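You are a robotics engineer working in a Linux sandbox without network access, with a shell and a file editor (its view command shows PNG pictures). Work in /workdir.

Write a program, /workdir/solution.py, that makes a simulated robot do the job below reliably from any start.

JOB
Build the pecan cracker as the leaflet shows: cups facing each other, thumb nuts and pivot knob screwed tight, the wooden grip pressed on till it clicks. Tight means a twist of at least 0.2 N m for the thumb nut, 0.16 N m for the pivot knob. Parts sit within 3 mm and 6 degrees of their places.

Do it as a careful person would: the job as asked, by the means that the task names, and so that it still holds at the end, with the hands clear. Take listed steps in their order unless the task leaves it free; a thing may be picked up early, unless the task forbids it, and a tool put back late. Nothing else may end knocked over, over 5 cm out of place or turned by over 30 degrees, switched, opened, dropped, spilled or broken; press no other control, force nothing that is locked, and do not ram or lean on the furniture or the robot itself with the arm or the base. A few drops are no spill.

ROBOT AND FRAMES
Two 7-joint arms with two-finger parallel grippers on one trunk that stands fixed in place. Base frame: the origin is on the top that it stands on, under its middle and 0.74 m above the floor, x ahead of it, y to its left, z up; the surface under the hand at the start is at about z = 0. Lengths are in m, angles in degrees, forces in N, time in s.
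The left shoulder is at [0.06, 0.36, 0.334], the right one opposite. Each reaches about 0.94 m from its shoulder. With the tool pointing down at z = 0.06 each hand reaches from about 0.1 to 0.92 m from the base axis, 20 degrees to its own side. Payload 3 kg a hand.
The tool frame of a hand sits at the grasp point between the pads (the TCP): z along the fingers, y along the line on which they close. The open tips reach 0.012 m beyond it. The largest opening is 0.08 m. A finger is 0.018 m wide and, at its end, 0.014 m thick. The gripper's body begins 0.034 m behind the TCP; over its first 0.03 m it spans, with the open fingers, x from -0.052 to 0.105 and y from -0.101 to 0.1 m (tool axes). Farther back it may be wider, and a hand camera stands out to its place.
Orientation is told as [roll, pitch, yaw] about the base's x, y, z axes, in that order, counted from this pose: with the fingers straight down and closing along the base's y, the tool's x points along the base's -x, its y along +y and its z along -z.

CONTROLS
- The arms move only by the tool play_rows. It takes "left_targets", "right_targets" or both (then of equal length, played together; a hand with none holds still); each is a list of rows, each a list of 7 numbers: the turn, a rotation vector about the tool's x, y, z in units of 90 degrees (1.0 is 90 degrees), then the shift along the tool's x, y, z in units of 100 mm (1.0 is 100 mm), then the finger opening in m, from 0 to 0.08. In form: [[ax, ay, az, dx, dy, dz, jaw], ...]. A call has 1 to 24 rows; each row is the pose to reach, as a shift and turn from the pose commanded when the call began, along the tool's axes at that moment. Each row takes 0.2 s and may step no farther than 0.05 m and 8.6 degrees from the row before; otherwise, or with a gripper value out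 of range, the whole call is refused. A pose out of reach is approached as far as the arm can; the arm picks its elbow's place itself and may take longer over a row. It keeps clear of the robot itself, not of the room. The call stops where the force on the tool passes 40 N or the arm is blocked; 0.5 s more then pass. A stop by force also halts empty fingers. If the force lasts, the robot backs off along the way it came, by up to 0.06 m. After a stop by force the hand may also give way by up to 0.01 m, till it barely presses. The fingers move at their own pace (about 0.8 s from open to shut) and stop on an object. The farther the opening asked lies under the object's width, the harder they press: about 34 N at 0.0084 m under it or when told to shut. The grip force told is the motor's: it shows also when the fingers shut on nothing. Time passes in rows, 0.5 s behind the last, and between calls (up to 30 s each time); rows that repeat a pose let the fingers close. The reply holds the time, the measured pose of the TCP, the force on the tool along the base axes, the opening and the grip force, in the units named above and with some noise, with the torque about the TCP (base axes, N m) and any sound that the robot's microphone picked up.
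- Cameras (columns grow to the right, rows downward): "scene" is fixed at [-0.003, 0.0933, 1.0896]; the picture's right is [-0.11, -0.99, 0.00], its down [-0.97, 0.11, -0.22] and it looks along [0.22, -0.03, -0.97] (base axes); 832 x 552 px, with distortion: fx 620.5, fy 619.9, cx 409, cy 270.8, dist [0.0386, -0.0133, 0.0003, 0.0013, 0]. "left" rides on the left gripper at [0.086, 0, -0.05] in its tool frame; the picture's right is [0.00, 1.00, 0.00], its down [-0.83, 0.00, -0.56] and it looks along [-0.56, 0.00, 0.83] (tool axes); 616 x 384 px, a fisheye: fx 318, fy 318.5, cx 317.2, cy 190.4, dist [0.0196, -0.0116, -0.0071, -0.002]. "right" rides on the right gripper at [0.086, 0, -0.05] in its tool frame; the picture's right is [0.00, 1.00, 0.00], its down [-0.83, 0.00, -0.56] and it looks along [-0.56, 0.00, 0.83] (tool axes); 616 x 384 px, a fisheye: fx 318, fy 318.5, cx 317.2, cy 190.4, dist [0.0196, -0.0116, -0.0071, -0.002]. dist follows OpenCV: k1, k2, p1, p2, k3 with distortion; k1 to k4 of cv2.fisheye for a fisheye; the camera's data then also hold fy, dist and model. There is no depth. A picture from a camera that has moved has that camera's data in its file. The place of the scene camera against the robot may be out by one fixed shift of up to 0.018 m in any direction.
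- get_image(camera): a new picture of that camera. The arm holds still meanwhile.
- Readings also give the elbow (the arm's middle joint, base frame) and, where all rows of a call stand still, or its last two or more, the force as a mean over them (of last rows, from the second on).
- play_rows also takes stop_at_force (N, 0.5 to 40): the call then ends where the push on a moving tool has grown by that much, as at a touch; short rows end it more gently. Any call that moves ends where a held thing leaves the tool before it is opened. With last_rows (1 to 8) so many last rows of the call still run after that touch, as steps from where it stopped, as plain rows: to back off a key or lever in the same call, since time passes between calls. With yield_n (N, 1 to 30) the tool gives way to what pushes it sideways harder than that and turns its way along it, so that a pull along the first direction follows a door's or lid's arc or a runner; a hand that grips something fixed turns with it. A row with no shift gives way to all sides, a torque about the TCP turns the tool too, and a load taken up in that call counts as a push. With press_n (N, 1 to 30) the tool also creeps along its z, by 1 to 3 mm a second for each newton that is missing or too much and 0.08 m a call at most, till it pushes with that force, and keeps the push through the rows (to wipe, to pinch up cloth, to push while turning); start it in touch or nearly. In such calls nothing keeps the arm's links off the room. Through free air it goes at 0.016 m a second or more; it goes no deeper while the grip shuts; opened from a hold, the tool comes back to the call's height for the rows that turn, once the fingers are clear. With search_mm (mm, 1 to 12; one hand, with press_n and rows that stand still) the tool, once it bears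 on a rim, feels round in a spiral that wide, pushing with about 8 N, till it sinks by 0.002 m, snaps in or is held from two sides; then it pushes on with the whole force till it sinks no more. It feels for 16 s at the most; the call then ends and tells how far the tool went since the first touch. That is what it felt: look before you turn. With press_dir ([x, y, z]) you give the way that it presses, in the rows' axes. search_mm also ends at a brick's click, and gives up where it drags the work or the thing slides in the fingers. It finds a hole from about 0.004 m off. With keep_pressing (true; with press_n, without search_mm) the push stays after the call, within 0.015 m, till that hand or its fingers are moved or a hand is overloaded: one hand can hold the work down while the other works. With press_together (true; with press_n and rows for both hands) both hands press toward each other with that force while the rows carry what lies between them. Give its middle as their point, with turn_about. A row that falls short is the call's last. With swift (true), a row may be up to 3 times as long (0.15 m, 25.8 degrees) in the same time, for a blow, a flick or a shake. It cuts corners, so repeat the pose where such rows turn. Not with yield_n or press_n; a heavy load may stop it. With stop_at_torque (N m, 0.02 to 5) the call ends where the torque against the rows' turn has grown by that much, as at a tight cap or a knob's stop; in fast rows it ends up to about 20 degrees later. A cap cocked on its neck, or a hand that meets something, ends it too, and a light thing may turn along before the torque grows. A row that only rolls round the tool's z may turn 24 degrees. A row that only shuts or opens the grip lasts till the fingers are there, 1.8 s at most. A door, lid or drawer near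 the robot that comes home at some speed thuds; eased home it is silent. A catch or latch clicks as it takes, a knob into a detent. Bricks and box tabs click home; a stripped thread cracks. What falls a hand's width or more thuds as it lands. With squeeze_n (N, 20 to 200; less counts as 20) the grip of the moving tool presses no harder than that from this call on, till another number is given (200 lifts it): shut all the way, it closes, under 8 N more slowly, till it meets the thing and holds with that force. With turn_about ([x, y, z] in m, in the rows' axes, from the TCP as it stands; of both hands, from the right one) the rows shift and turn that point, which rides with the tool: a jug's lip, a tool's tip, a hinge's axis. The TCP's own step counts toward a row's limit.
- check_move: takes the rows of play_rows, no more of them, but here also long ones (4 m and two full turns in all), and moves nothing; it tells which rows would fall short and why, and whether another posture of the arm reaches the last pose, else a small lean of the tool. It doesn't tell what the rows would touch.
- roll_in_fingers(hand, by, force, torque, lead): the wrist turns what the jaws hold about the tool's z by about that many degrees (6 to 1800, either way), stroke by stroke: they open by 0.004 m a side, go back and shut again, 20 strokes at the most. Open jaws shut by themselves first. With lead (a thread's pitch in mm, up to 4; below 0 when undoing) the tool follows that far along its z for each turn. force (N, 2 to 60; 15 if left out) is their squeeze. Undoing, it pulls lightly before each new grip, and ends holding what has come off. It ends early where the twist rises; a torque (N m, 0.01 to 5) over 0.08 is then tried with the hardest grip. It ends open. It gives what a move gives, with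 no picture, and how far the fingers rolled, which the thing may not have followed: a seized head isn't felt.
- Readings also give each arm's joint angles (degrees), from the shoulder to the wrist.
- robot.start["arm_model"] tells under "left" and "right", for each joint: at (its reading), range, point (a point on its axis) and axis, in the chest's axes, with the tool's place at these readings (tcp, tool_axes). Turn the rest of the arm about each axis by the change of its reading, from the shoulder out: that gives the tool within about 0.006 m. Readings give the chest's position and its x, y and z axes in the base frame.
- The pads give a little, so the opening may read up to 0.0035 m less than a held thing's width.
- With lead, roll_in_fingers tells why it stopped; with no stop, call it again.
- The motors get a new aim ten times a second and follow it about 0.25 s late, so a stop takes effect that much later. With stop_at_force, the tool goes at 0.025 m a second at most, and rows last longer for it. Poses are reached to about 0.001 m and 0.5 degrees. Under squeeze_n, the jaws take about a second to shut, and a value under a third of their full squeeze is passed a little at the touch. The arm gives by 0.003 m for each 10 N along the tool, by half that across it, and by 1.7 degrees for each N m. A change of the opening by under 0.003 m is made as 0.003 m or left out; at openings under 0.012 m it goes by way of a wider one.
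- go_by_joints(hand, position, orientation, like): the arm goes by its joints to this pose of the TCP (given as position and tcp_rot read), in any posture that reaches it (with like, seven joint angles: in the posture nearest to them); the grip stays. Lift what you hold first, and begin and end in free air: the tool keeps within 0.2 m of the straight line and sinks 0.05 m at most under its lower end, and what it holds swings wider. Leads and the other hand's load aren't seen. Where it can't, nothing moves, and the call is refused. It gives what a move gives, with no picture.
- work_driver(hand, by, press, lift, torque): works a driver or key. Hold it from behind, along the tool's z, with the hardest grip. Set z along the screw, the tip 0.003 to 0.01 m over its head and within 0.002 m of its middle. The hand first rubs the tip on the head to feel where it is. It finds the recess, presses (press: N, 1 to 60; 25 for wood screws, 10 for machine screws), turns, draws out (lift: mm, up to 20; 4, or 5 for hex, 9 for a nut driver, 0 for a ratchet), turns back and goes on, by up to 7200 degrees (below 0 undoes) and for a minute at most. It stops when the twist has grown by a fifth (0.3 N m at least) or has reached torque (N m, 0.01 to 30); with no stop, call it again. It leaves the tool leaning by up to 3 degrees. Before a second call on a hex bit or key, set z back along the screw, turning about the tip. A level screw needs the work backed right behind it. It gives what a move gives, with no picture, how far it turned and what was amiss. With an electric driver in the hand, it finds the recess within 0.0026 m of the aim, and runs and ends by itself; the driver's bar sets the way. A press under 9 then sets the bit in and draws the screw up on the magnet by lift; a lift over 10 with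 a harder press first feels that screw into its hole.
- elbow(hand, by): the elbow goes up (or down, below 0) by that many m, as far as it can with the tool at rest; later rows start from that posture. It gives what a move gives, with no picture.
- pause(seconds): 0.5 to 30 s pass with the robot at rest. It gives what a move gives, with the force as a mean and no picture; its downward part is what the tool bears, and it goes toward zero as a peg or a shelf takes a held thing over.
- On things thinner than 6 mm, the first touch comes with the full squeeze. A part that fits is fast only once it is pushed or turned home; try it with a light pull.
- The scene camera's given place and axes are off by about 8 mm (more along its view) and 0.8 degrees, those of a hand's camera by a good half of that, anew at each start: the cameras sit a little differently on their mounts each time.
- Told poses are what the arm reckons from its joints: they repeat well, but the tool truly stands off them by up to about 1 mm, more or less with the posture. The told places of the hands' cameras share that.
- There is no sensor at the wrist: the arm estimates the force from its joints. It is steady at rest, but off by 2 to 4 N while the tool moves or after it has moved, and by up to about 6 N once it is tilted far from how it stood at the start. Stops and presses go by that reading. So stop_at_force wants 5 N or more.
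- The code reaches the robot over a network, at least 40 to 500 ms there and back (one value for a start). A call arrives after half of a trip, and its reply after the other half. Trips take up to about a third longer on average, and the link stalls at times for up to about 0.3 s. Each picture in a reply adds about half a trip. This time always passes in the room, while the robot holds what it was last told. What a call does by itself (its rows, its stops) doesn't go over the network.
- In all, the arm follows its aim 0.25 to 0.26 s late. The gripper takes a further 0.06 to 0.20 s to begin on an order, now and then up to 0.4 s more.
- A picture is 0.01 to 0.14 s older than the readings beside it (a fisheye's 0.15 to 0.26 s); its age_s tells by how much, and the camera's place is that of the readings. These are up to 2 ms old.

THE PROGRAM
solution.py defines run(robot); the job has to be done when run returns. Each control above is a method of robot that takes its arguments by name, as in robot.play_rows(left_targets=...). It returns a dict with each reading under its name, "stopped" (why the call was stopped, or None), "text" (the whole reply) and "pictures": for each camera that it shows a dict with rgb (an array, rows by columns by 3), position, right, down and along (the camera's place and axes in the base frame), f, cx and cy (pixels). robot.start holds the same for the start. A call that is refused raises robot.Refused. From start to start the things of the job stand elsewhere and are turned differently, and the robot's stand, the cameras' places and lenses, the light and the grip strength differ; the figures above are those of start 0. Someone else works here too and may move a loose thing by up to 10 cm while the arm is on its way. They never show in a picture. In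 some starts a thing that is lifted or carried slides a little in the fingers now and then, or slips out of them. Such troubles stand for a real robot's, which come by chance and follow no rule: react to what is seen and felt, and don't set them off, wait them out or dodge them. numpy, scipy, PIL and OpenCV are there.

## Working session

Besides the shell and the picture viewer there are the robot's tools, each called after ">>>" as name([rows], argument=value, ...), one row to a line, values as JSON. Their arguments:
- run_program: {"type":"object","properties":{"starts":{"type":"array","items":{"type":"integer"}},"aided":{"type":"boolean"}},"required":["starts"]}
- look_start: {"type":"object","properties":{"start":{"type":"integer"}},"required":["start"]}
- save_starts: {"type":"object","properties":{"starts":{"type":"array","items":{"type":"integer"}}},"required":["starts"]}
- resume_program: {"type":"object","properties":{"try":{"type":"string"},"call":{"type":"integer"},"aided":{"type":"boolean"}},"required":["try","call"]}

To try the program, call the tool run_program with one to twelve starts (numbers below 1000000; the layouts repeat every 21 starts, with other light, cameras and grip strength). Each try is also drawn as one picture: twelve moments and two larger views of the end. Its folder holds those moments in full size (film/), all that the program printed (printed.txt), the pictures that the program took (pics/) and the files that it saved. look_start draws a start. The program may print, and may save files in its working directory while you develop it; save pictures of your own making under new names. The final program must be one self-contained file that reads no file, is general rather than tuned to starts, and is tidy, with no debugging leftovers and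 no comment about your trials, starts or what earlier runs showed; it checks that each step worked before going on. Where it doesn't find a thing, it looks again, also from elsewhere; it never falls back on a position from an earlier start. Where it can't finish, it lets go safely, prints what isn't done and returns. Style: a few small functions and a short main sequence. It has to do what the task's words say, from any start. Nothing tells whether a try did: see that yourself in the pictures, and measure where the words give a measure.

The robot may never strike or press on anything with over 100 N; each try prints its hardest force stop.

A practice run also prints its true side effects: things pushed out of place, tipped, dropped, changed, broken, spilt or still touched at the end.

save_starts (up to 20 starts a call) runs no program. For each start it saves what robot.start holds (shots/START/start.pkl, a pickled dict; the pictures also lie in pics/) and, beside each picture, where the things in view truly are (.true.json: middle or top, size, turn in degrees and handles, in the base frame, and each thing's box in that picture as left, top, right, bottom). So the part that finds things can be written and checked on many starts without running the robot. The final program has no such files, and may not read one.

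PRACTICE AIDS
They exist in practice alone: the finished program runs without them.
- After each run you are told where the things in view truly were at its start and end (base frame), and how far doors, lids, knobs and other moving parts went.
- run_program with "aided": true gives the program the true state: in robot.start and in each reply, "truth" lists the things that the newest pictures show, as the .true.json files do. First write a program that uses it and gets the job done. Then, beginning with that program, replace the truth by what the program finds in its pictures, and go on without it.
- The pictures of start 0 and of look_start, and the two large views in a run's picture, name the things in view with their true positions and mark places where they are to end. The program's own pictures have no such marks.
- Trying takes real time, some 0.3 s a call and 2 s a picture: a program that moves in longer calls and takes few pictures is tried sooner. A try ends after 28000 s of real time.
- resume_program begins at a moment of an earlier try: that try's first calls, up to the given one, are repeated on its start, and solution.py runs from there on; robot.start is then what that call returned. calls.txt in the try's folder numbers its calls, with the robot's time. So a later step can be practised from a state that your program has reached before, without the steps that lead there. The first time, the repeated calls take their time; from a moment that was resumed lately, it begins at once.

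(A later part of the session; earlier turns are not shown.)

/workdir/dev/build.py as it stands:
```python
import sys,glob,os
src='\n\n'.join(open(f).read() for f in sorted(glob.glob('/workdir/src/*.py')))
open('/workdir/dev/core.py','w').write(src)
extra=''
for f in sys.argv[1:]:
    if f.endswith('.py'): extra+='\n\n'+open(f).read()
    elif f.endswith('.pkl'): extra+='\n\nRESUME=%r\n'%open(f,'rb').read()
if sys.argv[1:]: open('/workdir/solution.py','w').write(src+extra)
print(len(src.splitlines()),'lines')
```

```bash
cd /workdir; cat src/h_pick.py src/i_fit.py src/j_main.py
```

```text
# ---------------------------------------------------------------- handling parts

TOUCH = 8       # N
EASY = 3.5      # the cost of a way that needs no better one


def refind(room, part, views, mm, degrees, merit):
    """Fits a part that stands where it was last seen, or nearly."""
    others = [room.base] + room.fitted()
    T, _ = fit(part, part.pose, views, (mm, mm, 0.5), (0, 0, degrees), others)
    if merit_of(part, T, views[-1:], others) < merit:
        raise Trouble('it is not where it was')
    part.pose = T


def approach(room, part, ways):
    """Brings a hand to the part by the first way that is open; returns that way and a view from over the part."""
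    way = room.go(ways)
    way.arm.jaws(way.opening)
    view = way.arm.look()
    refind(room, part, [view], 4, 5, 0.4)
    for height in (HOVER - 8, 0):
        way.arm.move(shift(z=height) @ part.pose @ way.hold.tool, step=4, stop_at_force=TOUCH)
    return way, view


def pick(room, part, ways):
    """Takes the part, and returns the arm that has it."""
    way, view = approach(room, part, ways)
    arm, hold = way.arm, way.hold
    refind(room, part, [view, arm.look()], 1.5, 1.5, 0.3)
    arm.move(part.pose @ hold.tool, 0.7, stop_at_force=TOUCH)
    arm.jaws(0)
    if not -4.5 < arm.width - hold.width < 3:
        raise Trouble('the fingers did not close on it')
    held = inv(arm.tool) @ part.pose
    arm.load, arm.held = part, shift(y=-apply(held, hold.tool[:3, 3])[1] / MM) @ held
    arm.held = inv(arm.tool) @ fit(part, arm.tool @ arm.held, [arm.look()], (0.3, 0.5, 0.2), (0.2, 0.2, 1),
                                   frame=arm.tool)[0]
    return arm


def lift(arm, mm):
    if not arm.slide(shift(z=mm) @ arm.tool):
        raise Trouble('it is stuck')


def check_hold(arm, view):
    """Finds how the load sits in the fingers, in which it may have slid or turned; returns the support."""
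    expected, best = arm.tool @ arm.held, -1
    for mm, degrees, gain in ((0.2, 0.2, 0), (3, 0.3, 0.08), (3, 5, 0.07), (6, 15, 0.1)):
        T, support = fit(arm.load, expected, [view], (mm, min(mm, 0.4), mm), (0.3, degrees, min(degrees, 0.7)),
                         frame=arm.tool @ shift(z=5))
        if support > best + gain:
            arm.held, best = inv(arm.tool) @ T if support > 0.35 else arm.held, support
    return best


def let_go(arm, rise, slack=7):
    part, arm.load = arm.load, None
    if part:
        part.pose = arm.tool @ arm.held
    if arm.opening == 0:
        arm.jaws(arm.width + slack + 1)
    arm.move(shift(z=rise) @ arm.tool, step=8)


def spare_places(room, part):
    """Points of the table, well apart, that are free, easy to reach and not far from the part; the best first."""
    points = np.array([(x, y, 0) for x in np.arange(0.16, 0.6, 0.02) for y in np.arange(-0.48, 0.49, 0.02)])
    taken = np.vstack([room.stand[room.stand[:, 2] < 0.15, :3]]
                      + [apply(thing.pose, skin) for thing, skin in room.skins.items()
                         if thing is not part and thing.pose is not None])
    gaps = cdist(points[:, :2], taken[:, :2]).min(1) - norm(part.model.points - part.model.middle, axis=1).max()
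    shoulders = cdist(points[:, :2], [arm.pivots[0, :2] for arm in room.arms]).min(1)
    cost = 0.5 * norm(points - part.middle(), axis=1) + 6 * np.maximum(0.06 - gaps, 0) + 3 * np.maximum(0.34 - shoulders, 0)
    due = next(other for other in room.parts if other is part or not other.fitted)
    if due is not part and due.pose is not None:
        cost += 5 * np.maximum(0.25 - norm(points - due.middle(), axis=1), 0)
    for _ in range(16):
        point = points[cost.argmin()]
        cost[norm(points - point, axis=1) < 0.07] = np.inf
        yield point


def spare_ways(room, arm):
    """Ways to put the load down where it can be taken better."""
    part, was, found = arm.load, arm.load.pose, []
    holds, lying = seating_holds(room, part), turn('z', heading(part.pose @ inv(part.lying))) @ part.lying
    for rank, point in enumerate(list(spare_places(room, part))):
        spots = []
        for yaw in range(0, 360, 30):
            T = turn('z', yaw) @ lying
            T = pose(point - apply(T, part.model.middle) * (1, 1, 0)) @ T
            spots.append(Way(arm, T @ inv(arm.held), arm.width + 10, rank / 8 + min(yaw, 360 - yaw) / 360, T))
        for way in room.feasible(spots, HOVER, 8)[:2 if part.turns is ANY_WAY and not part.lies_on_side() else 8]:
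            part.pose = way.hold
            if room.gap_round(part) > 8:
                found.append(replace(way, cost=way.cost + price(direct_ways(room, part, holds))))
        if sum(way.cost < EASY + rank / 2 for way in found) > 2:
            break
    part.pose = was
    return cheapest(found)


def set_aside(room, arm):
    """Puts the load down on a free place."""
    part, way = arm.load, room.go(spare_ways(room, arm))
    check_hold(arm, arm.look())
    goal = way.hold @ inv(arm.held)
    if lowest(goal[None], hand_boxes(arm.width + 10)) < 0.5 * MM or angle(inv(goal) @ way.goal) > 8:
        goal = way.goal
    if arm.slide(shift(z=30) @ goal, 4, stop_at_force=TOUCH):
        arm.slide(shift(z=-2) @ goal, 2, stop_at_force=TOUCH)
    let_go(arm, HOVER, 10)
    part.pose = way.hold


def drag(room, part, ways):
    """Draws a part that cannot be gripped into the open, under the tips of the shut fingers."""
    way = approach(room, part, ways)[0]
    arm, ends = way.arm, []
    obstacles, points = room.obstacles(arm, part), apply(part.pose, room.skins[part])
    for step in (turn('z', a)[:3, 0] * 0.08 for a in range(0, 360, 15)):
        gaps = [(cdist(points + share * step, obstacles[:, :3]) - obstacles[:, 3]).min() for share in (0.25, 0.5, 1)]
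        cost = 40 * norm(part.middle() + step - room.base.middle()) - 100 * np.minimum(gaps, 0.03).sum()
        ends.append(Way(arm, pose(step) @ arm.tool, 0, cost, pose(step)))
    for end in room.feasible(ends, 30, 1.5, part)[:1]:
        down = dict(press_n=4, press_dir=(-arm.tool[2, :3]).tolist())
        arm.play(arm.rows(arm.tool, 1) * 8, **down)
        arm.slide(end.hold @ arm.tool, 5, **down)
        part.pose = end.hold @ part.pose
    let_go(arm, 30)
    seek(room, part, part.middle())


def relocate(room, part, ways):
    arm = pick(room, part, ways)
    lift(arm, HOVER)
    set_aside(room, arm)


def blocker(room, part):
    """A loose part that lies in the way of taking this one."""
    loose = {other: other.pose for other in room.parts if other is not part and other.pose is not None and not other.fitted}
    found = None
    for other in sorted(loose, key=lambda other: norm(other.middle() - part.middle()))[:5]:
        other.pose = None
        if rough_ways(room, part):
            found = other
            break
    for other, T in loose.items():
        other.pose = T
    return found


def fetch(room, part):
    """Takes the part so that it can be fitted; if need be, it is first brought to a better place."""
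    holds = seating_holds(room, part)
    for hop in range(4):
        direct = direct_ways(room, part, holds)
        if price(direct) < EASY + 1 + 3 * hop:
            break
        rough = rough_ways(room, part)
        drags = direct_ways(room, part, dict.fromkeys(room.arms, dragging_holds(part))) if price(rough) > 7 else []
        if price(drags) + 2 * EASY < min(price(direct), price(rough) + EASY - 1):
            drag(room, part, drags)
        elif price(rough) + EASY - 1 < price(direct):
            relocate(room, part, rough)
        elif not direct and (other := blocker(room, part)):
            relocate(room, other, rough_ways(room, other))
        else:
            break
    arm = pick(room, part, direct_ways(room, part, holds))
    lift(arm, HOVER)
    return arm
# ---------------------------------------------------------------- fitting parts

def aim(room, arm):
    """Brings the load just over its guide, and returns the tool's pose for the seat."""
    part = arm.load
    way = room.go(seat_ways(room, arm, part, Hold(inv(arm.held), arm.width), -1))
    views = []
    for height in (4, 2):
        views.append(arm.look())
        if check_hold(arm, views[-1]) < 0.35 or angle(inv(way.goal) @ room.seat(part) @ way.hold @ inv(arm.held)) > 12:
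            raise Trouble('it sits askew in the fingers')
        check_base(room, views)
        goal = room.target(part) @ way.hold @ inv(arm.held)
        arm.move(shift(z=part.entry + height) @ goal, 0.5, step=3, stop_at_force=TOUCH)
    return goal


def height_over(arm, goal):
    return (arm.tool[2, 3] - goal[2, 3]) / MM


def lower(arm, goal, below, step, force):
    """Goes down to so many mm below the goal, or until the push has grown by the force."""
    return arm.play(arm.rows(shift(z=-height_over(arm, goal) - below) @ arm.tool, step), stop_at_force=force)


def insert(arm, goal, short):
    """Lowers the load until it stands less than so many mm short; feels for the way in where it is stopped."""
    for _ in range(3):
        lower(arm, goal, 2, 1 if arm.load.pitch else 2, TOUCH)
        if height_over(arm, goal) < short:
            return
        arm.play(arm.rows(arm.tool, 1), press_n=8, search_mm=3, press_dir=(-arm.tool[2, :3]).tolist())
    raise Trouble('it does not go in')


def settle(arm, mm):
    """Rubs the load to and fro under a light push, so that it drops in all round."""
    arm.play([[0, 0, 0, x * mm / 100, y * mm / 100, 0, 0] for x, y in ((1, 0), (-1, 0), (0, 1), (0, -1), (0, 0))
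              for _ in range(4)], press_n=6)


def press_on(arm, goal):
    """Pushes the load home, harder each time, until it has clicked."""
    for force in (10, 16, 24, 34):
        if not arm.snapped:
            lower(arm, goal, force / 3, 1, force)


def centre(room, arm):
    """Shifts the seated load along the base to its very place."""
    part = arm.load
    goal = min((room.seat(part) @ other @ inv(arm.held) for other in part.turns), key=lambda T: angle(inv(T) @ arm.tool))
    goal = goal if part.turns is not ANY_WAY else pose((room.seat(part) - arm.tool @ arm.held)[:3, 3]) @ arm.tool
    arm.slide(shift(z=height_over(arm, goal)) @ goal, 1, stop_at_force=TOUCH)
    return goal


def screw(room, arm, goal):
    """Turns the load down its thread, stroke by stroke, until the fingers slip on it and it proves tight."""
    part, needed = arm.load, 360 * height_over(arm, goal) / arm.load.pitch
    yaws = open_yaws(room, arm, part)

    def rewind(spare=0):
        arm.jaws(part.width + 6)
        arm.roll(spare - free_turn(arm, yaws, arm.tool, arm.q, -1))
        arm.move(screwing_pose(room, part, heading(arm.tool @ DOWN)), 1.2, stop_at_force=15)

    def stroke(most):
        rewind()
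        degrees = min(most, free_turn(arm, yaws, arm.tool, arm.q))
        if degrees < 40:
            raise Trouble('there is no room to turn it')
        arm.jaws(0)
        if abs(arm.width - part.width) > 4.5:
            raise Trouble('it is not on its thread')
        arm.roll(degrees)
        return degrees

    turned = free_turn(arm, yaws, arm.tool, arm.q)
    arm.roll(turned, press_n=4)
    arm.load, part.pose = None, room.seat(part)
    while turned < needed + 1500:
        turned += stroke(360)
        if turned > needed + (-600 if arm.twist > 0.2 else 300):
            stroke(40)
            rewind(15)
            reply = arm.call('roll_in_fingers', hand=arm.side, by=45, force=60, torque=0.25, lead=part.pitch)
            if 'torque asked for' in reply['text']:
                return
    raise Trouble('it does not get tight')


def close_views(room, part):
    """Two pictures of a part on the base, from different sides."""
    point, views = apply(room.seat(part), part.model.middle) * (1, 1, 0) + 0.135 * UP, []
    arm = min(room.arms, key=lambda arm: norm(arm.tool[:3, 3] - point))
    yaw = heading(arm.tool @ DOWN)
    for turns in ((0, 20, -20, 40, -40), (80, -80, 110, -110, 150, -150)):
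        views += room.look_from(arm, [hand_pose(point, yaw + a) @ shift(x=-25) for a in turns])
    return views


def measure(room, part):
    """Finds how a part sits at its seat: level and where it was left, unless the pictures clearly say otherwise."""
    views, others = close_views(room, part), [room.base] + room.fitted()
    check_base(room, views)
    seat = room.seat(part)
    left = seat if part.pose is None else pose(part.pose[:3, 3]) @ turn('z', heading(part.pose))
    fits = [(fit(part, T, views, mm, degrees, others), doubt) for T, mm, degrees, doubt in
            ((left, (1, 1, 0.5), (0, 0, 1), 0), (left, 3, (0, 0, 3), 0.03), (left, 3, 4, 0.1), (seat, 4, (0, 0, 3), 0.1))]
    (T, _), _ = max(fits, key=lambda item: item[0][1] - item[1])
    if merit_of(part, T, views, others) < 0.35:
        raise Trouble('it is not at its seat')
    part.pose = shift(z=max(0, seat[2, 3] - T[2, 3]) / MM) @ T


def is_caught(room, part):
    """Whether a part is down in its guide, on its thread or on its pin."""
    if part.pose is None:
        return False
    off = inv(room.seat(part)) @ part.pose
    x, y, z = (apply(off, part.model.middle) - part.model.middle) / MM
    return np.hypot(x, y) < 16 and off[2, 2] > 0.998 and -3 < z < (part.entry if part.pitch or part.clicks else 2)


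def install(room, part):
    """Takes a part from wherever it is to its seat, makes it fast, and checks that it is there."""
    if part.pose is None:
        seek(room, part, room.base.middle())
    again = is_caught(room, part)
    if again:
        arm = pick(room, part, regrip_ways(room, part))
        goal = centre(room, arm)
    else:
        arm = fetch(room, part)
        arm.snapped = False
        goal = aim(room, arm)
        insert(arm, goal, part.entry - 0.7 if part.pitch else 10 if part.clicks else 1.5)
    if part.pitch:
        screw(room, arm, goal)
    elif part.clicks:
        press_on(arm, goal)
        if not (arm.snapped or again):
            raise Trouble('it does not click')
        centre(room, arm)
    elif part.name == 'shell pan':
        settle(arm, 2)
        centre(room, arm)
    let_go(arm, part.entry + 30)
    measure(room, part)
    if not is_caught(room, part) or part.pose[2, 3] > room.seat(part)[2, 3] + 2.5 * MM:
        raise Trouble('it is not down in its seat')
    part.fitted = True
    true_up(room, part, False)


def stray(room, part):
    """How many mm a fitted part stands aside of its place, at its middle or where it is to guide another."""
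    points = [part.model.middle] + [(inv(part.seat) @ other.seat)[:3, 3] for other in room.parts if other.guide == part.name]
    return norm((apply(part.pose, points) - apply(room.seat(part), points))[:, :2], axis=1).max() / MM


def true_up(room, part, look=True):
    """Sets a fitted part right if it stands off its place."""
    if look:
        measure(room, part)
    for limit in (1.6, 1.9, 2.2, 2.8):
        if part.pitch or stray(room, part) < limit and part.is_near(part.pose, room.seat(part), 4, 4):
            return
        ways = regrip_ways(room, part)
        if not ways and part.is_near(part.pose, room.seat(part), 3, 5):
            return
        arm = pick(room, part, ways)
        centre(room, arm)
        let_go(arm, part.entry + 30)
        measure(room, part)
    raise Trouble('it stands off its place')
# ---------------------------------------------------------------- the job

def back_off(arm):
    """Raises a low hand; it keeps its load unless that is lost or stuck."""
    def rise():
        goal = shift(z=110 - arm.tool[2, 3] / MM) @ arm.tool
        return arm.tool[2, 3] > 0.1 or not arm.play(arm.rows(goal, 4), stop_at_force=12)['stopped']

    if arm.opening == 0 and (not arm.load or arm.load.fitted or not rise()):
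        let_go(arm, 0)
    rise()


def recover(room, part, thorough):
    """Gets the hands free after a trouble, and finds out anew where things are."""
    for arm in room.arms:
        back_off(arm)
    for arm in room.arms:
        if arm.load:
            set_aside(room, arm)
    if room.base_lost:
        find_base(room)
        check_base(room, base_views(room, room.arms[0]))
    if part.pose is None or part.error(part.pose, room.seat(part))[0] < part.entry + 15:
        try:
            return measure(room, part)
        except Trouble:
            part.fitted = False
    if thorough:
        spot_all(room, [view for arm in room.arms for view in table_views(room, arm)])
    else:
        seek(room, part, room.base.middle() if part.pose is None else part.middle())


def make_sure(room, part):
    """Fits a part, or sets it right if it is fitted; after a trouble it tries again."""
    for attempt in range(9):
        try:
            if attempt:
                recover(room, part, attempt % 3 == 0)
            (true_up if part.fitted else install)(room, part)
            room.tried = []
            return
        except Trouble as error:
            trouble = Trouble(f'{part.name}: {error}')
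            print(trouble)
    raise trouble


def leave(room):
    """Puts down what the hands still hold, and takes them clear of the work."""
    for arm in room.arms:
        try:
            back_off(arm)
            if arm.load:
                set_aside(room, arm)
            room.park(arm)
        except Trouble as trouble:
            print(f'The {arm.side} hand stays where it is: {trouble}.')


def run(robot):
    room = Room(robot)
    try:
        survey(room)
        for part in room.parts:
            for name in part.needs:
                make_sure(room, room.part(name))
            make_sure(room, part)
    except Trouble as trouble:
        print(f'Stopped at {trouble}. Not fitted:', ', '.join(part.name for part in room.parts if not part.fitted))
    leave(room)
```

```bash
cd /workdir; cat dev/spy.py; cat dev/lg.sh dev/sum.sh dev/show.py dev/crop.py dev/off.py
```

```text
import pickle,time,sys,traceback,os
np.set_printoptions(suppress=True,linewidth=200,precision=2)
LOG=open('log.txt','w',buffering=1)
def log(*a): print(*a,file=LOG)
NAMES={'cracker base':'base','shell pan':'shell pan','anvil block':'anvil','ram bar':'ram','keeper plate':'keeper plate','pivot spacer':'spacer','cracker lever':'lever','toggle link':'toggle link','shell guard':'shell guard','thumb nut':'thumb nut','pivot knob':'pivot knob','lever grip':'grip','leaflet':'leaflet'}
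G=type('G',(),{})(); G.room=None; G.spy=None; G.pic=0; G.depth=0
def fmt(T): return '%s %s'%((T[:3,3]*1e3).round(1),Rotation.from_matrix(T[:3,:3]).as_euler('xyz',degrees=True).round(1))
class Spy:
    def __init__(s,r,start=None,n=0): s.r=r; s.start=start or r.start; s.Refused=r.Refused; s.last=r.start; s.n=n; s.side='left'; G.spy=s
    def __getattr__(s,n):
        def f(**k):
            s.n+=1
            try: r=getattr(s.r,n)(**k)
            except s.Refused as e: s.n-=1; log('  REFUSED',s.n,n,str(e)[:300]); raise
            s.last=r
            if n not in('get_image','pause') or k.get('seconds',0)>.5:
                side=s.side=k.get('hand') or ('left' if 'left_targets' in k else 'right' if 'right_targets' in k else s.side)
                L=[l for l in r['text'].splitlines() if not l.startswith(('left_','right_','chest','left joints','right joints','time_s','truth','every row','stops so far'))]
                o={a:b for a,b in k.items() if a not in('left_targets','right_targets','hand','position','orientation','like')}
                rows=k.get(side+'_targets')
                log('    >',s.n,'%.0fs'%r['time_s'],side[0],n,('%dx%s'%(len(rows),(np.array(rows[-1][3:6])*100).round(1)) if rows else ''),o or '','@',(np.array(r[side+'_position'])*1e3).round(1),r[side+'_tcp_rot'],'w%.1f'%(r[side+'_width']*1e3),'F',r[side+'_contact_force'],'T',r[side+'_wrist_torque'][2],(np.array(r[side+'_joint angles']).round().astype(int).tolist() if L or n=='go_by_joints' else ''),' | '.join(L)[:600])
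            return r
        return f
def pack(v,**k):
    L=dict(v.lens); L['png']=cv2.imencode('.jpg',L.pop('rgb'),[cv2.IMWRITE_JPEG_QUALITY,97,cv2.IMWRITE_JPEG_SAMPLING_FACTOR,cv2.IMWRITE_JPEG_SAMPLING_FACTOR_444])[1]
    return dict(lens=L,side=v.arm.side,tool=v.tool,q=v.arm.q,width=v.arm.width,**k)
def things(room): return [room.base,room.leaflet,*room.parts]
def state(room):
    return dict(n=G.spy.n,things=[{k:v for k,v in vars(t).items() if k in('pose','fitted','lying')} for t in things(room)],
        arms=[{**{k:getattr(a,k) for k in('mount','opening','held','tool','q','width')},'load':room.parts.index(a.load) if a.load else None} for a in room.arms])
def restore(room,st):
    for t,d in zip(things(room),st['things']): vars(t).update(d)
    for a,d in zip(room.arms,st['arms']): vars(a).update(d); a.load=None if d['load'] is None else room.parts[d['load']]
os.makedirs('v',exist_ok=True)
_look=Arm.look
def look(self):
    v=_look(self); G.truth=G.spy.last.get('truth') or []; v.n=G.spy.n; log('    look',v.n,self.side)
    pickle.dump(pack(v,state=state(G.room),truth=G.spy.last.get('truth')),open('v/%d.pkl'%v.n,'wb')); return v
Arm.look=look
_init=Room.__init__
def init(self,robot): _init(self,robot); G.room=self
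Room.__init__=init
_fit=fit
def fit(thing,T,views,mm,degrees,others=(),frame=None):
    R,s=_fit(thing,T,views,mm,degrees,others,frame)
    if not G.depth:
        F=pose(apply(T,thing.model.middle)) if frame is None else frame
        log('   fit',thing.name,[v.n for v in views],mm,'-> %.2f'%s,'moved',fmt(inv(F)@R@inv(T)@F))
    return R,s
_merit=merit_of
def merit_of(thing,T,views,others=()):
    m=_merit(thing,T,views,others)
    if not G.depth: log('   merit',thing.name,'%.2f'%m)
    return m
def trace(name,quiet=False,snap=False):
    if name not in globals(): return
    f=globals()[name]
    def g(*a,**k):
        t=time.process_time(); label=name+' '+' '.join(x.name if isinstance(x,Thing) else x.side if isinstance(x,Arm) else '' for x in a).strip()
        if snap: pickle.dump(dict(state(G.room),start={k:v for k,v in G.spy.start.items() if k not in('pictures','truth')}),open('v/state%d.pkl'%G.spy.n,'wb'))
        if not G.depth and not quiet: log('#',G.spy.n,label)
        G.depth+=quiet
        try: r=f(*a,**k)
        except Trouble as e: log('!! TROUBLE in',label,':',e); raise
        finally: G.depth-=quiet
        if quiet and not G.depth:
            if name=='sightings': log('  ',label,[('%.2f'%m,(apply(T,a[0].model.middle)*1e3).round().tolist()) for m,T in r[:4]],'%.1fs'%(time.process_time()-t))
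            elif name=='blocker': log('  ',label,r and r.name)
            else: log('  ',label,len(r),[(w.arm.side[0],round(float(w.cost),1),round(w.opening)) for w in r[:3]],'%.1fs'%(time.process_time()-t))
        if name=='measure':
            part=a[1]; est=apply(part.pose,part.model.middle); ts=[t for t in G.truth if NAMES[t['name']]==part.name]
            log('   MEASURED',part.name,'%.1f mm %.1f deg'%part.error(part.pose,a[0].seat(part)),fmt(inv(a[0].seat(part))@part.pose),'|',truth_rel(part))
        if name=='calibrate': log('   support %.2f'%r,'mount',fmt(a[1].mount),'base',fmt(a[0].base.pose))
        return r
    globals()[name]=g
for n in 'sightings direct_ways rough_ways spare_ways blocker'.split(): trace(n,quiet=True)
for n in 'install true_up'.split(): trace(n,snap=True)
for n in 'survey find_base calibrate seek pick set_aside aim insert let_go recover check_hold press_on screw measure centre leave drag spot_all'.split(): trace(n)
def truth_rel(part):
    est=part.middle(); ts=[t for t in G.truth if NAMES[t['name']]==part.name]; b=[t for t in G.truth if t['name']=='cracker base']
    if not ts or not b: return ''
    t=min(ts,key=lambda t:norm(t['centre']-est)); B=pose((*b[0]['centre'][:2],0))@turn('z',b[0]['yaw'])
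    return 'TRUE %s yaw %.0f tilt %s'%(((apply(inv(B),t['centre'])-apply(part.seat,part.model.middle))*1e3).round(1),(t['yaw']-b[0]['yaw']+180)%360-180,t['tilt'])
G.truth=[]
_run=run
RESUME=None; MAIN=None
def run(robot):
    t=time.time()
    try:
        if RESUME:
            st=pickle.loads(RESUME); room=Room(Spy(robot,st['start'],st['n'])); restore(room,st); MAIN(room)
        elif MAIN: MAIN(Room(Spy(robot)))
        else: _run(Spy(robot))
    except Exception as e:
        log(traceback.format_exc()); print('EXC',repr(e))
    log('real %.0f s cpu %.0f s'%(time.time()-t,time.process_time()))
    if G.room and G.room.base.pose is not None:
        log('base',fmt(G.room.base.pose))
        for p in G.room.parts:
            if p.fitted: log(p.name,fmt(inv(G.room.seat(p))@p.pose))
#!/bin/bash
# lg.sh run [pattern to start from]
f=$(ls -d /workdir/runs/$1* | head -1)/log.txt
sed -n "/${2:-.}/,\$p" $f | grep -v "^    look\|go_by_joints   @" | sed -e 's/stopped in row \([0-9]*\) ([a-z]* hand): the force on the tool changed by as much as was asked; the commanded pose now lies on the row.s line, as far along as the tool got/TOUCH/' -e "s/{'stop_at_force': 8}/sf/" -e 's/play_rows //' -e 's/  */ /g' | sed -e "s/stops so far: [0-9]*, the hardest at [0-9]* N//" | grep -v '^ File\|^ [~^]*$' | cut -c1-${W:-420} | head -${N:-150}
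#!/bin/bash
# sum.sh run : troubles and oddities
for d in /workdir/runs/$1*; do echo "== $(basename $d) $(grep -h '^real' $d/log.txt)"; grep -h "^# .* install\|^# .* true_up\|MEASURED\|!!\|heard\|limit at\|REFUSED\|left the tool\|Error\|search_mm\|blocked" $d/log.txt | python3 -c "
import sys,re
last=None;n=''
out=[]
for l in sys.stdin:
    if 'REFUSED' in l: continue
    l=l.strip()
    if l.startswith('#'): n=l.split()[1]; continue
    if l.startswith('MEASURED'):
        m=re.search(r'([\d.]+) mm ([\d.]+) deg',l); t=re.search(r'TRUE \[(.*)\] yaw (\S+) tilt (\S+)',l)
        big=float(m[1])>1.4 or float(m[2])>1.5 or (t and (max(abs(float(x)) for x in t[1].split())>1.6 or float(t[3])>1))
        if not big: continue
    if l.startswith('!!'):
        k=l.split(' : ')[-1]
        if k==last: continue
        last=k
    else: last=None
    if l.startswith('>'): l=re.sub(r'@.*?T -?[\d.]+','',l); l=re.sub(r'\{.*\}','{}',l)
    out.append(n+' '+l[:150])
print(*out[:14],sep=chr(10))
"; done
import sys; sys.path.insert(0,'/workdir/dev')
from off import *
# show.py run n n n ... [-p] (plain) ; overlays base, fitted, load, loose parts
run=sys.argv[1]; ims=[]; plain='-p' in sys.argv; s=1 if '-s' in sys.argv else 1.5
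for n in [a for a in sys.argv[2:] if a[0]!='-']:
    room,v=at(run,n)
    items=[(t,t.pose) for t in things(room) if t.pose is not None and t is not v.arm.load and t is not room.leaflet and norm(t.middle()-v.tool[:3,3])<0.25]+v.load
    items=[] if plain else [(t,T) for t,T in items if v.shows(apply(T,t.model.points),t).any()]
    im=overlay(v,items,s,others=[room.base]+room.fitted() if room.base.pose is not None else []).copy()
    cv2.putText(im,str(n),(5,20),0,.7,(0,255,255),2); ims.append(im)
save(tile(ims,min(len(ims),2 if s>1 else 3)))
import sys; sys.path.insert(0,'/workdir/dev')
from off import *
# crop.py [-sSCALE] run:n:partindex ... -> enlarged crops, plain and overlaid
ims=[]; s=4
for a in sys.argv[1:]:
    if a.startswith('-s'): s=float(a[2:]); continue
    run,n,k=a.split(':'); room,v=at(run,n); th=room.base if k=='b' else room.parts[int(k)]
    T=v.load[0][1] if v.load and v.load[0][0] is th else th.pose
    g=lambda im:(255*(im/255.)**.6).astype(np.uint8)
    v.lens['rgb']=g(v.lens['rgb'])
    o=overlay(v,[(th,T)],s,(520,420),room.fitted() if k=='b' else ()); 
    im=cv2.resize(v.lens['rgb'][:,:,::-1],None,fx=s,fy=s,interpolation=cv2.INTER_CUBIC); uv=v.pixels(apply(T,th.model.middle))
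    p=cv2.getRectSubPix(im,(520,420),tuple(float(c) for c in np.clip(uv,0,(615,383))*s))[::-1,::-1]
    ims+=[p,o]
save(tile(ims,2 if len(ims)<5 else 4))
import sys,pickle,json,glob,time,os
sys.path.insert(0,'/workdir/dev')
from core import *
import core
np.set_printoptions(suppress=True,linewidth=200,precision=2)
class FakeRobot:
    def __init__(s,start): s.start=pickle.load(open(f'/workdir/shots/{start%21}/start.pkl','rb'))
def unpack(d,room):
    a=room.arms[d['side']=='right']; a.tool,a.q,a.width=d['tool'],d['q'],d['width']
    L=dict(d['lens']); L['rgb']=cv2.imdecode(L.pop('png'),1); v=View(L,a); v.name=d.get('name'); return v
def tile(ims,n):
    ims=list(ims); h=max(i.shape[0] for i in ims); w=max(i.shape[1] for i in ims)
    ims=[np.pad(i,((0,h-i.shape[0]),(0,w-i.shape[1]),(0,0))) for i in ims]
    while len(ims)%n: ims.append(ims[0]*0)
    return np.vstack([np.hstack(ims[i:i+n]) for i in range(0,len(ims),n)])
def save(im,name='a'): cv2.imwrite(f'/workdir/tmp/{name}.jpg',im,[cv2.IMWRITE_JPEG_QUALITY,92])
NAMES={'cracker base':'base','shell pan':'shell pan','anvil block':'anvil','ram bar':'ram','keeper plate':'keeper plate','pivot spacer':'spacer','cracker lever':'lever','toggle link':'toggle link','shell guard':'shell guard','thumb nut':'thumb nut','pivot knob':'pivot knob','lever grip':'grip','leaflet':'leaflet'}
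OFFS={'anvil':shift(-5),'ram':shift(5),'lever':shift(0,72),'grip':turn('z',180)}
def true_things(start):
    T={}
    for f in glob.glob(f'/workdir/shots/{start%21}/pics/*.true.json'):
        for t in json.load(open(f))['things']: T[t['name'],tuple(t['centre'])]=t
    return [(NAMES[t['name']],pose((*t['centre'][:2],0))@turn('z',t['yaw'])@OFFS.get(NAMES[t['name']],np.eye(4))) for t in T.values()]
def set_truth(room,start):
    for th in (room.base,room.leaflet,*room.parts): th.pose=None; th.fitted=False
    for n,T in true_things(start):
        th=[t for t in (room.base,room.leaflet,*room.parts) if t.name==n and t.pose is None][0]; th.pose=T@th.lying
def overlay(view,items,s=2,crop=None,others=()):
    im=cv2.resize(view.lens['rgb'][:,:,::-1],None,fx=s,fy=s,interpolation=cv2.INTER_CUBIC); uv=None
    for k,(th,T) in enumerate(items):
        o=Outline(view,th,lambda x:inv(view.camera)@T,np.zeros(1),others)
        if uv is None: uv=view.pixels(apply(T,th.model.middle))
        for u in (o.at+.5)*s-.5: cv2.circle(im,(int(u[0]*16),int(u[1]*16)),12,[(255,0,255),(0,255,255),(255,255,0)][k%3],-1,cv2.LINE_AA,4)
    if crop: im=cv2.getRectSubPix(im,crop,tuple(float(c) for c in np.clip(uv,0,(615,383))*s))
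    return im[::-1,::-1]
SURV={int(f.split('start')[1].split('/')[0]):f for f in sorted(glob.glob('/workdir/runs/01[01]_*/views.pkl'))}
def load(start):
    room=Room(FakeRobot(start)); V=[unpack(d,room) for d in pickle.load(open(SURV[start],'rb'))]
    return room,V
def why(tool,boxes,balls,ref=np.eye(4)):
    local=apply(inv(tool),balls[:,:3]); d=norm(np.maximum(abs(local[:,None]-boxes[0])-boxes[1],0),axis=2)-balls[:,3:]
    i,j=np.unravel_index(d.argmin(),d.shape); return 'gap %.1f box %d at %s'%(d[i,j]*1e3,j,apply(inv(ref),balls[i,:3])*1e3)
def things(room): return [room.base,room.leaflet,*room.parts]
def restore(room,st):
    for t,d in zip(things(room),st['things']): vars(t).update(d)
    for a,d in zip(room.arms,st['arms']): vars(a).update(d); a.load=None if d['load'] is None else room.parts[d['load']]
def rundir(run): return glob.glob('/workdir/runs/%s*'%run)[0]
def at(run,n,room=None):
    d=rundir(run); room=room or Room(FakeRobot(int(d.split('start')[1])))
    p=pickle.load(open(f'{d}/v/{n}.pkl','rb')); restore(room,p['state']); v=unpack(p,room); v.n=n; v.truth=p.get('truth'); return room,v
def fmt(T): return '%s %s'%((T[:3,3]*1e3).round(1),Rotation.from_matrix(T[:3,:3]).as_euler('xyz',degrees=True).round(1))
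def state_at(run,n):
    d=rundir(run); st=pickle.load(open(f'{d}/v/state{n}.pkl','rb'))
    r=FakeRobot(0); r.start=st['start']; room=Room(r); restore(room,st); return room
def which(room,arm,q):
    ob=room.obstacles(arm,parked=True); b=arm.balls(q[None])[0]; j=arm.shape[:,0]; tall=ob[ob[:,2]>.04]
    d=cdist(b[j>2,:3],tall[:,:3])-tall[:,3]-b[j>2,3:]; i,k=np.unravel_index(d.argmin(),d.shape)
    hb=hand_boxes(40); hg=gap_to_boxes(arm.tools(q[None]),hb,ob[ob[:,3]>.03])
    return 'link gap %.0f joint %d at %s vs %s hand gap %.0f'%(d[i,k]*1e3,j[j>2][i],(b[j>2][i]*1e3).round(),(tall[k]*1e3).round(),hg[0]*1e3)
```

```bash
cd /workdir; for s in 8 1 3 14 2 7 11 12 17 19; do echo "== $s"; cat runs/027_start$s/printed.txt | cut -c1-100 | head -14; done; ls runs/027_start8 | head -20
```

```text
== 8
ram: it slipped out of the fingers
ram: it slipped out of the fingers
keeper plate: it does not go in
keeper plate: it does not go in
keeper plate: it does not go in
keeper plate: it does not go in
keeper plate: it does not go in
keeper plate: the hand met something
keeper plate: the hand met something
keeper plate: the hand met something
keeper plate: the hand met something
Stopped at keeper plate: the hand met something. Not fitted: keeper plate, thumb nut, thumb nut, thu
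== 1
ram: it slipped out of the fingers
ram: the hand met something
ram: it sits askew in the fingers
keeper plate: it is not where it was
grip: the base is not where it was
grip: it is nowhere to be seen
grip: it is nowhere to be seen
shell guard: it is not where it was
shell guard: it is not where it was
== 3
grip: the base cannot be looked at
grip: it is nowhere to be seen
grip: it is nowhere to be seen
grip: it is nowhere to be seen
grip: it is nowhere to be seen
grip: it is nowhere to be seen
grip: it is nowhere to be seen
grip: it is nowhere to be seen
grip: it is nowhere to be seen
Stopped at grip: it is nowhere to be seen. Not fitted: grip, shell guard
== 14
anvil: it slipped out of the fingers
ram: it slipped out of the fingers
ram: it slipped out of the fingers
keeper plate: it slipped out of the fingers
thumb nut: it is not where it was
thumb nut: the fingers did not close on it
thumb nut: the place is out of reach
thumb nut: the place is out of reach
thumb nut: the place is out of reach
thumb nut: the place is out of reach
thumb nut: the place is out of reach
thumb nut: the place is out of reach
thumb nut: the place is out of reach
thumb nut: the place is out of reach
== 2
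pivot knob: it is not where it was
pivot knob: the hand does not reach there
pivot knob: there is no free way for the arm
pivot knob: there is no free way for the arm
pivot knob: there is no free way for the arm
== 7
== 11
ram: it slipped out of the fingers
pivot knob: it does not go in
lever: it is not at its seat
== 12
lever: it is not at its seat
shell guard: the hand does not reach there
== 17
anvil: the fingers did not close on it
thumb nut: it is not where it was
lever: it is not where it was
lever: it is not at its seat
shell guard: it is not down in its seat
shell guard: it is not down in its seat
== 19
calls.txt
film
film.png
log.txt
pics
printed.txt
solution.py
v
```

```bash
cd /workdir; W=260 N=130 dev/lg.sh 027_start8 'install ram' | grep -v "merit"
```

```text
# 162 install ram
 direct_ways ram 0 [] 0.0s
 rough_ways ram 28 [('l', 1.0, 36), ('l', 1.0, 36), ('l', 1.3, 36)] 1.8s
# 162 pick ram
 > 168 330s l 1x[ 0. -0. 0.] @ [ 105.2 -121.7 80.4] [0.0, 15.1, 4.3] w35.6 F [1.4, 0.3, -0.7] T -0.03 
 fit ram [170] (4, 4, 0.5) -> 0.83 moved [ 0.9 0. -0.1] [ 0. -0. -0.1]
 > 171 333s l 2x[-3.2 -0.3 7.1] sf @ [ 107.3 -122.1 72.8] [0.0, 15.1, 4.4] w35.6 F [-0.4, 1.5, -0.5] T 0.11 
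 > 172 337s l 15x[-14.1 0.3 55.4] sf @ [ 106.4 -121.9 16. ] [0.0, 15.1, 4.3] w35.6 F [-2.8, 1.1, 0.2] T 0.05 
 fit ram [170, 174] (1.5, 1.5, 0.5) -> 0.77 moved [ 0.1 0.1 -0. ] [0. 0. 0.1]
 > 175 340s l 1x[-0.4 0. 0.3] sf @ [ 106.8 -121.8 15.4] [0.2, 14.6, 4.5] w35.6 F [-2.5, 1.4, -0.2] T 0.04 
 > 176 342s l 1x[-0. 0. 0.] @ [ 106.6 -121.7 15.5] [0.2, 14.6, 4.5] w17.8 F [-2.9, 0.8, -0.1] T -0.12 
 fit ram [178] (0.3, 0.5, 0.2) -> 0.71 moved [ 0.1 0.2 -0. ] [0. 0. 0.3]
 > 179 345s l 4x[ 16.4 0.1 -62.9] @ [ 106.6 -121.3 74.7] [0.1, 14.6, 4.5] w0.0 F [-1.7, 0.6, -2.6] T -0.11 [68, 19, 14, 138, 23, 26, 65] stopped in row 4 (left hand): the held thing left the tool; the commanded pose is now the measured one
!! TROUBLE in install ram : it slipped out of the fingers
# 179 recover ram
# 179 let_go left
 > 180 347s l 1x[-0. 0. 0.] @ [ 106.7 -121.6 74.3] [0.2, 14.6, 4.5] w8.1 F [-2.3, 0.0, -2.1] T -0.09 
 > 181 348s l 1x[-0. 0. 0.] @ [ 106.7 -121.6 74.3] [0.2, 14.7, 4.5] w8.1 F [-2.3, 0.2, -2.1] T -0.09 
 > 182 351s l 9x[ 9.1 0.1 -34.5] {'stop_at_force': 12} @ [ 106.5 -121.4 110.9] [0.1, 14.6, 4.5] w8.1 F [-0.8, 0.3, -2.5] T -0.13 
# 182 seek ram
 sightings ram [('0.76', [107.0, -120.0, 17.0]), ('0.46', [97.0, -121.0, 17.0]), ('0.24', [238.0, -540.0, 17.0]), ('0.22', [-34.0, -290.0, 17.0])] 2.8s
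# 189 install ram
 direct_ways ram 0 [] 0.0s
 rough_ways ram 28 [('l', 1.0, 36), ('l', 1.3, 36), ('l', 1.5, 36)] 1.8s
# 189 pick ram
 > 196 383s l 1x[-0. 0. 0.] @ [ 105.3 -120.3 80.8] [0.1, -14.9, -176.0] w35.9 F [-0.9, -0.3, -1.1] T 0.03 
 fit ram [198] (4, 4, 0.5) -> 0.76 moved [ 0.7 -0.6 0. ] [ 0. 0. -0.3]
 > 199 386s l 2x[2.7 0.8 7.4] sf @ [ 106.4 -121.2 73. ] [0.1, -14.9, -176.5] w35.9 F [-2.2, -2.0, 0.4] T -0.03 
 > 200 390s l 15x[14.4 -0.3 55.2] sf @ [ 105.7 -120.6 16.6] [-0.2, -15.4, -176.4] w35.9 F [-2.2, 0.6, 0.8] T 0.16 
 fit ram [198, 202] (1.5, 1.5, 0.5) -> 0.73 moved [ 0.2 -0. 0.5] [ 0. -0. -0.]
 > 203 393s l 1x[ 0.5 0.6 -0.2] sf @ [ 106.2 -121.8 16.5] [0.0, -14.9, -175.9] w35.9 F [-3.1, 1.5, 0.8] T -0.12 
 > 204 394s l 1x[ 0.1 -0.7 0. ] sf @ [ 106.4 -120.7 15.9] [0.0, -14.9, -176.5] w35.9 F [-2.0, 1.3, 0.3] T 0.05 
 > 205 396s l 1x[0. 0. 0.] @ [ 106.4 -120.6 16. ] [0.0, -14.9, -176.5] w17.8 F [-2.1, 1.6, 0.0] T 0.05 
 fit ram [207] (0.3, 0.5, 0.2) -> 0.75 moved [-0. -0.2 -0.1] [ 0. 0.1 -0. ]
 > 208 399s l 4x[-16.7 0. -62.8] @ [ 106. -120.7 81.1] [0.0, -14.9, -176.5] w17.8 F [0.0, 0.6, -3.2] T 0.01 
# 208 set_aside left
 spare_ways left 4 [('l', 1.8, 28), ('l', 2.7, 28), ('l', 2.9, 28)] 0.7s
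# 211 check_hold left
 fit ram [211] (0.2, 0.2, 0.2) -> 0.82 moved [-0.3 -0.3 -0.2] [-0.1 0.2 -0. ]
 fit ram [211] (3, 0.4, 3) -> 0.83 moved [-0.4 -0.4 -0.4] [-0. 0.1 0.1]
 fit ram [211] (3, 0.4, 3) -> 0.84 moved [-0.3 -0.4 -0.3] [-0. 0.2 0.1]
 fit ram [211] (6, 0.4, 6) -> 0.73 moved [-0.4 -0.4 -1.2] [-0. -0.6 0. ]
 > 212 407s l 9x[ 9.2 0.2 33.7] sf @ [158.9 -38.8 45.4] [0.1, -15.1, 123.5] w17.8 F [-2.1, 0.1, -2.6] T 0.19 
 > 213 411s l 17x[ 8.9 0.2 31.1] sf @ [159. -39.6 16.9] [-0.3, -15.5, 123.6] w17.8 F [-2.0, -0.2, -1.6] T 0.0 [68, 24, 7, 142, 3, 30, -165] TOUCH
# 213 let_go left
 > 214 413s l 1x[-0. 0. -0.] @ [159.1 -39.7 17.1] [-0.3, -15.4, 123.6] w28.9 F [-1.8, -0.8, 0.4] T -0.03 
 > 215 415s l 9x[-17.3 -0.3 -62.7] @ [158.8 -39.3 82.1] [-0.3, -15.4, 123.6] w28.9 F [0.3, -0.1, -1.9] T -0.08 
 direct_ways ram 6 [('l', 1.7, 36), ('l', 2.9, 36), ('l', 3.1, 27)] 0.1s
 direct_ways ram 6 [('l', 1.7, 36), ('l', 2.9, 36), ('l', 3.1, 27)] 0.1s
# 215 pick ram
 > 218 424s l 1x[ 0. -0. 0.] @ [145.9 -18.5 80.8] [-0.1, 0.0, -56.3] w35.9 F [-1.5, 0.0, 1.3] T -0.01 
 fit ram [220] (4, 4, 0.5) -> 0.74 moved [-0.3 0.7 0.1] [-0. -0. 0.1]
 > 221 428s l 2x[ 0.2 -0.1 7.7] sf @ [146. -19.4 73.2] [0.0, 0.0, -56.3] w35.9 F [-2.1, 1.4, 1.1] T 0.09 
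 > 222 431s l 15x[ 1. 0.4 57.1] sf @ [145.6 -17.3 15.6] [-0.1, 0.0, -56.3] w35.9 F [-1.5, -1.2, 0.2] T 0.11 
 fit ram [220, 224] (1.5, 1.5, 0.5) -> 0.78 moved [ 0.6 -0.5 0.1] [ 0. 0. -0.1]
 > 225 434s l 1x[-1.6 -0.2 -0.4] sf @ [146.2 -18.8 16.8] [-0.1, 0.0, -56.3] w35.9 F [-2.1, -0.2, -0.7] T 0.08 
 > 226 436s l 1x[ 0. -0. 0.] @ [146.2 -18.6 16.8] [0.0, 0.0, -56.3] w17.8 F [-1.4, 0.2, -0.5] T 0.13 
 fit ram [228] (0.3, 0.5, 0.2) -> 0.67 moved [-0.2 0.8 -0.1] [0. 0.1 0.3]
 > 229 440s l 4x[ -0. 0. -65.] @ [146.9 -19. 81.6] [-0.1, 0.1, -56.3] w17.8 F [-2.5, -0.4, -4.1] T -0.15 
# 229 aim left
!! TROUBLE in aim left : it slipped out of the fingers
!! TROUBLE in install ram : it slipped out of the fingers
# 231 recover ram
# 231 let_go left
 > 232 445s l 1x[-0. 0. 0.] @ [149.5 -38.7 202.9] [0.0, -0.2, -74.3] w8.1 F [-0.2, 0.2, 0.9] T -0.02 
 > 233 446s l 1x[ 0. -0. 0.] @ [149.5 -38.7 202.9] [0.0, -0.2, -74.3] w8.1 F [-0.2, 0.2, 0.9] T -0.02 
# 233 seek ram
 sightings ram [('0.66', [150.0, -52.0, 17.0]), ('0.43', [150.0, -52.0, 17.0]), ('0.35', [156.0, -73.0, 17.0]), ('0.26', [-34.0, -290.0, 17.0])] 2.7s
# 237 install ram
 direct_ways ram 6 [('l', 1.7, 36), ('l', 3.2, 27), ('l', 5.8, 24)] 0.1s
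 direct_ways ram 6 [('l', 1.7, 36), ('l', 3.2, 27), ('l', 5.8, 24)] 0.1s
# 237 pick ram
 > 241 469s l 1x[-0. 0. 0.] @ [156.4 -76.3 80.8] [-0.2, 0.1, -74.8] w35.9 F [0.1, -1.3, -2.3] T 0.03 
 fit ram [243] (4, 4, 0.5) -> 0.58 moved [ 0.9 -0.3 0.1] [ 0. 0. -0.4]
 > 244 472s l 2x[-0.3 0.7 7.7] sf @ [157. -76.3 73.2] [0.3, -0.2, -75.7] w35.9 F [-0.5, -0.8, -1.1] T 0.16 
 > 245 476s l 15x[ 0. -0.1 57.1] sf @ [157.8 -76.2 15.7] [-0.1, 0.1, -75.7] w35.9 F [-0.5, 1.5, -0.9] T 0.12 
 fit ram [243, 247] (1.5, 1.5, 0.5) -> 0.58 moved [ 0.1 -0.1 0. ] [ 0. -0. 0.1]
 > 248 479s l 1x[-0.2 -0.5 -0.2] sf @ [156.4 -76.9 16. ] [-0.1, 0.1, -75.2] w35.9 F [-0.8, 0.5, -1.3] T 0.08 
 > 249 480s l 1x[ 0.1 1. -0.1] sf @ [157.9 -75.9 16.9] [-0.1, 0.1, -75.2] w35.9 F [-2.2, 1.0, -1.8] T -0.03 
 > 250 481s l 1x[-0.5 -0.7 0.8] sf @ [157.5 -76.8 15.9] [0.3, -0.2, -75.7] w35.9 F [-1.7, 0.6, -0.9] T 0.1 
 > 251 483s l 1x[ 0. 0. -0.] @ [157.6 -76.8 16. ] [0.2, -0.2, -75.6] w17.8 F [-1.5, 0.5, -0.5] T 0.16 
 fit ram [253] (0.3, 0.5, 0.2) -> 0.49 moved [-0. 0.6 0. ] [ 0. -0. 0.2]
 > 254 486s l 4x[ -0.3 0.2 -65. ] @ [157.4 -76.6 80.3] [0.3, -0.2, -75.7] w17.8 F [-2.7, 0.7, -3.3] T 0.13 
# 254 aim left
# 258 check_hold left
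 fit ram [258] (0.2, 0.2, 0.2) -> 0.51 moved [ 0.1 0. -0. ] [ 0. -0. 0.]
 fit ram [258] (3, 0.4, 3) -> 0.53 moved [ 0.4 0. -0.5] [ 0. 0.1 -0.1]
 fit ram [258] (3, 0.4, 3) -> 0.53 moved [ 0.5 0. -0.4] [ 0. 0.3 -0.1]
 fit ram [258] (6, 0.4, 6) -> 0.52 moved [ 0. 0. -0.2] [-0. 0.4 -0. ]
 fit base [258] (1.5, 1.5, 0.7) -> 0.68 moved [ 0.7 -0.7 0.4] [-0. 0. -0.2]
 > 259 496s l 9x[-1.1 0.6 25.4] sf @ [ 336. -202.6 77.6] [0.4, -0.2, -91.6] w17.8 F [-2.3, 0.0, -2.5] T 0.29 
# 261 check_hold left
 fit ram [261] (0.2, 0.2, 0.2) -> 0.55 moved [ 0. -0.1 -0.1] [ 0. 0. -0.1]
 fit ram [261] (3, 0.4, 3) -> 0.57 moved [ 0.3 -0.1 -0.8] [ 0. -0. -0.1]
 fit ram [261] (3, 0.4, 3) -> 0.57 moved [ 0.3 0. -0.6] [ 0. 0.2 -0.2]
 fit ram [261] (6, 0.4, 6) -> 0.57 moved [ 0.3 0. -0.6] [ 0. 0.2 -0.2]
 fit base [258, 261] (1.5, 1.5, 0.7) -> 0.69 moved [-0. 0. 0.1] [-0. -0. -0.]
 > 262 499s l 1x[0.1 0.3 2.3] sf @ [ 336.5 -203.3 75.5] [0.4, -0.2, -91.6] w17.8 F [-1.5, 0.4, -2.2] T 0.26 
 > 263 500s l 1x[ 0.8 -0.1 -0. ] sf @ [ 336.6 -202.3 75.4] [-0.1, -0.2, -91.6] w17.8 F [-0.8, 0.6, -2.8] T 0.05 
# 263 insert left
 > 264 503s l 12x[ 0.1 0. 22.9] sf @ [ 336.7 -202.3 54.8] [0.0, -0.3, -91.6] w17.8 F [-0.5, -0.4, 1.8] T 0.06 
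# 264 let_go left
 > 265 505s l 1x[ 0. -0. 0.] @ [ 336.5 -202.1 54.9] [-0.1, -0.1, -91.6] w25.9 F [-0.3, -0.2, -0.6] T 0.09 
 > 266 507s l 7x[ -0.1 -0.1 -49. ] @ [ 336.4 -201.7 101.8] [-0.1, -0.1, -91.6] w25.9 F [-2.1, 1.0, -0.8] T 0.11 
 > 267 508s l 1x[-0.4 0.1 -2.1] @ [ 336.7 -201.9 103.5] [-0.1, -0.1, -91.6] w25.9 F [-2.2, 1.1, -1.5] T 0.05 
# 267 measure ram
 fit base [270, 273] (1.5, 1.5, 0.7) -> 0.67 moved [-0.1 0.3 -0.3] [ 0. -0. 0.]
 fit ram [270, 273] (1, 1, 0.5) -> 0.63 moved [ 0.3 0.7 -0.5] [-0. 0. 0.]
 fit ram [270, 273] 3 -> 0.59 moved [ 0.4 0.7 -0.9] [-0. -0. 0.1]
 fit ram [270, 273] 3 -> 0.59 moved [ 0.4 0.7 -0.9] [-0.2 0.2 0.1]
 fit ram [270, 273] 4 -> 0.59 moved [ 0.7 0.6 -0.3] [-0. -0. -0.]
 MEASURED ram 0.9 mm 0.1 deg [-0.7 0.6 0. ] [ 0.1 -0. -0.1] | TRUE [9.9 0.4 0.3] yaw -180 tilt 0
# 273 true_up ram
# 273 install keeper plate
 direct_ways keeper plate 12 [('l', 1.6, 48), ('l', 1.7, 48), ('r', 2.7, 48)] 0.2s
 direct_ways keeper plate 12 [('l', 1.6, 48), ('l', 1.7, 48), ('r', 2.7, 48)] 0.2s
# 273 pick keeper plate
 > 275 523s l 1x[ 0. 0. -0.] @ [292.1 75. 78.8] [0.1, 0.0, -125.2] w47.8 F [-2.3, -0.5, -0.5] T -0.08 
 fit keeper plate [277] (4, 4, 0.5) -> 0.88 moved [-0.2 -0.2 -0. ] [ 0. -0. 0.1]
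 > 278 527s l 2x[-0.5 0. 7.8] sf @ [291.9 73.9 71.2] [0.1, 0.0, -125.2] w47.8 F [-1.8, -0.6, 0.6] T 0.16 
```

```bash
cd /workdir; export OPENBLAS_NUM_THREADS=1; python3 dev/build.py; ls runs/027_start8/v | tr '\n' ' ' | cut -c1-900; python3 dev/show.py 027_start8 236 243 258 273 -s
```

```text
1650 lines
109.pkl 112.pkl 116.pkl 12.pkl 120.pkl 124.pkl 128.pkl 137.pkl 141.pkl 145.pkl 149.pkl 15.pkl 152.pkl 159.pkl 162.pkl 170.pkl 174.pkl 178.pkl 18.pkl 189.pkl 198.pkl 202.pkl 207.pkl 21.pkl 211.pkl 220.pkl 224.pkl 228.pkl 237.pkl 24.pkl 243.pkl 247.pkl 253.pkl 258.pkl 261.pkl 27.pkl 270.pkl 273.pkl 277.pkl 281.pkl 285.pkl 290.pkl 293.pkl 30.pkl 306.pkl 313.pkl 318.pkl 322.pkl 326.pkl 33.pkl 330.pkl 336.pkl 348.pkl 356.pkl 36.pkl 360.pkl 364.pkl 368.pkl 373.pkl 379.pkl 39.pkl 392.pkl 399.pkl 402.pkl 405.pkl 408.pkl 411.pkl 414.pkl 418.pkl 421.pkl 424.pkl 427.pkl 43.pkl 430.pkl 433.pkl 439.pkl 443.pkl 449.pkl 453.pkl 459.pkl 46.pkl 473.pkl 484.pkl 488.pkl 49.pkl 492.pkl 496.pkl 500.pkl 508.pkl 512.pkl 519.pkl 52.pkl 523.pkl 526.pkl 543.pkl 546.pkl 55.pkl 550.pkl 556.pkl 559.pkl 565.pkl 571.pkl 574.pkl 578.pkl 58.pkl 584.pkl 587.pkl 592.pkl 6.pkl 61.pkl 64.pkl 67.pkl 70.pkl 74.pkl 78.pkl 85.pTraceback (most recent call last):
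  File "/workdir/dev/show.py", line 6, in <module>
    room,v=at(run,n)
           ~~^^^^^^^
  File "/workdir/dev/off.py", line 50, in at
    p=pickle.load(open(f'{d}/v/{n}.pkl','rb')); restore(room,p['state']); v=unpack(p,room); v.n=n; v.truth=p.get('truth'); return room,v
                  ~~~~^^^^^^^^^^^^^^^^^^^^^^^
FileNotFoundError: [Errno 2] No such file or directory: '/workdir/runs/027_start8/v/236.pkl'
```

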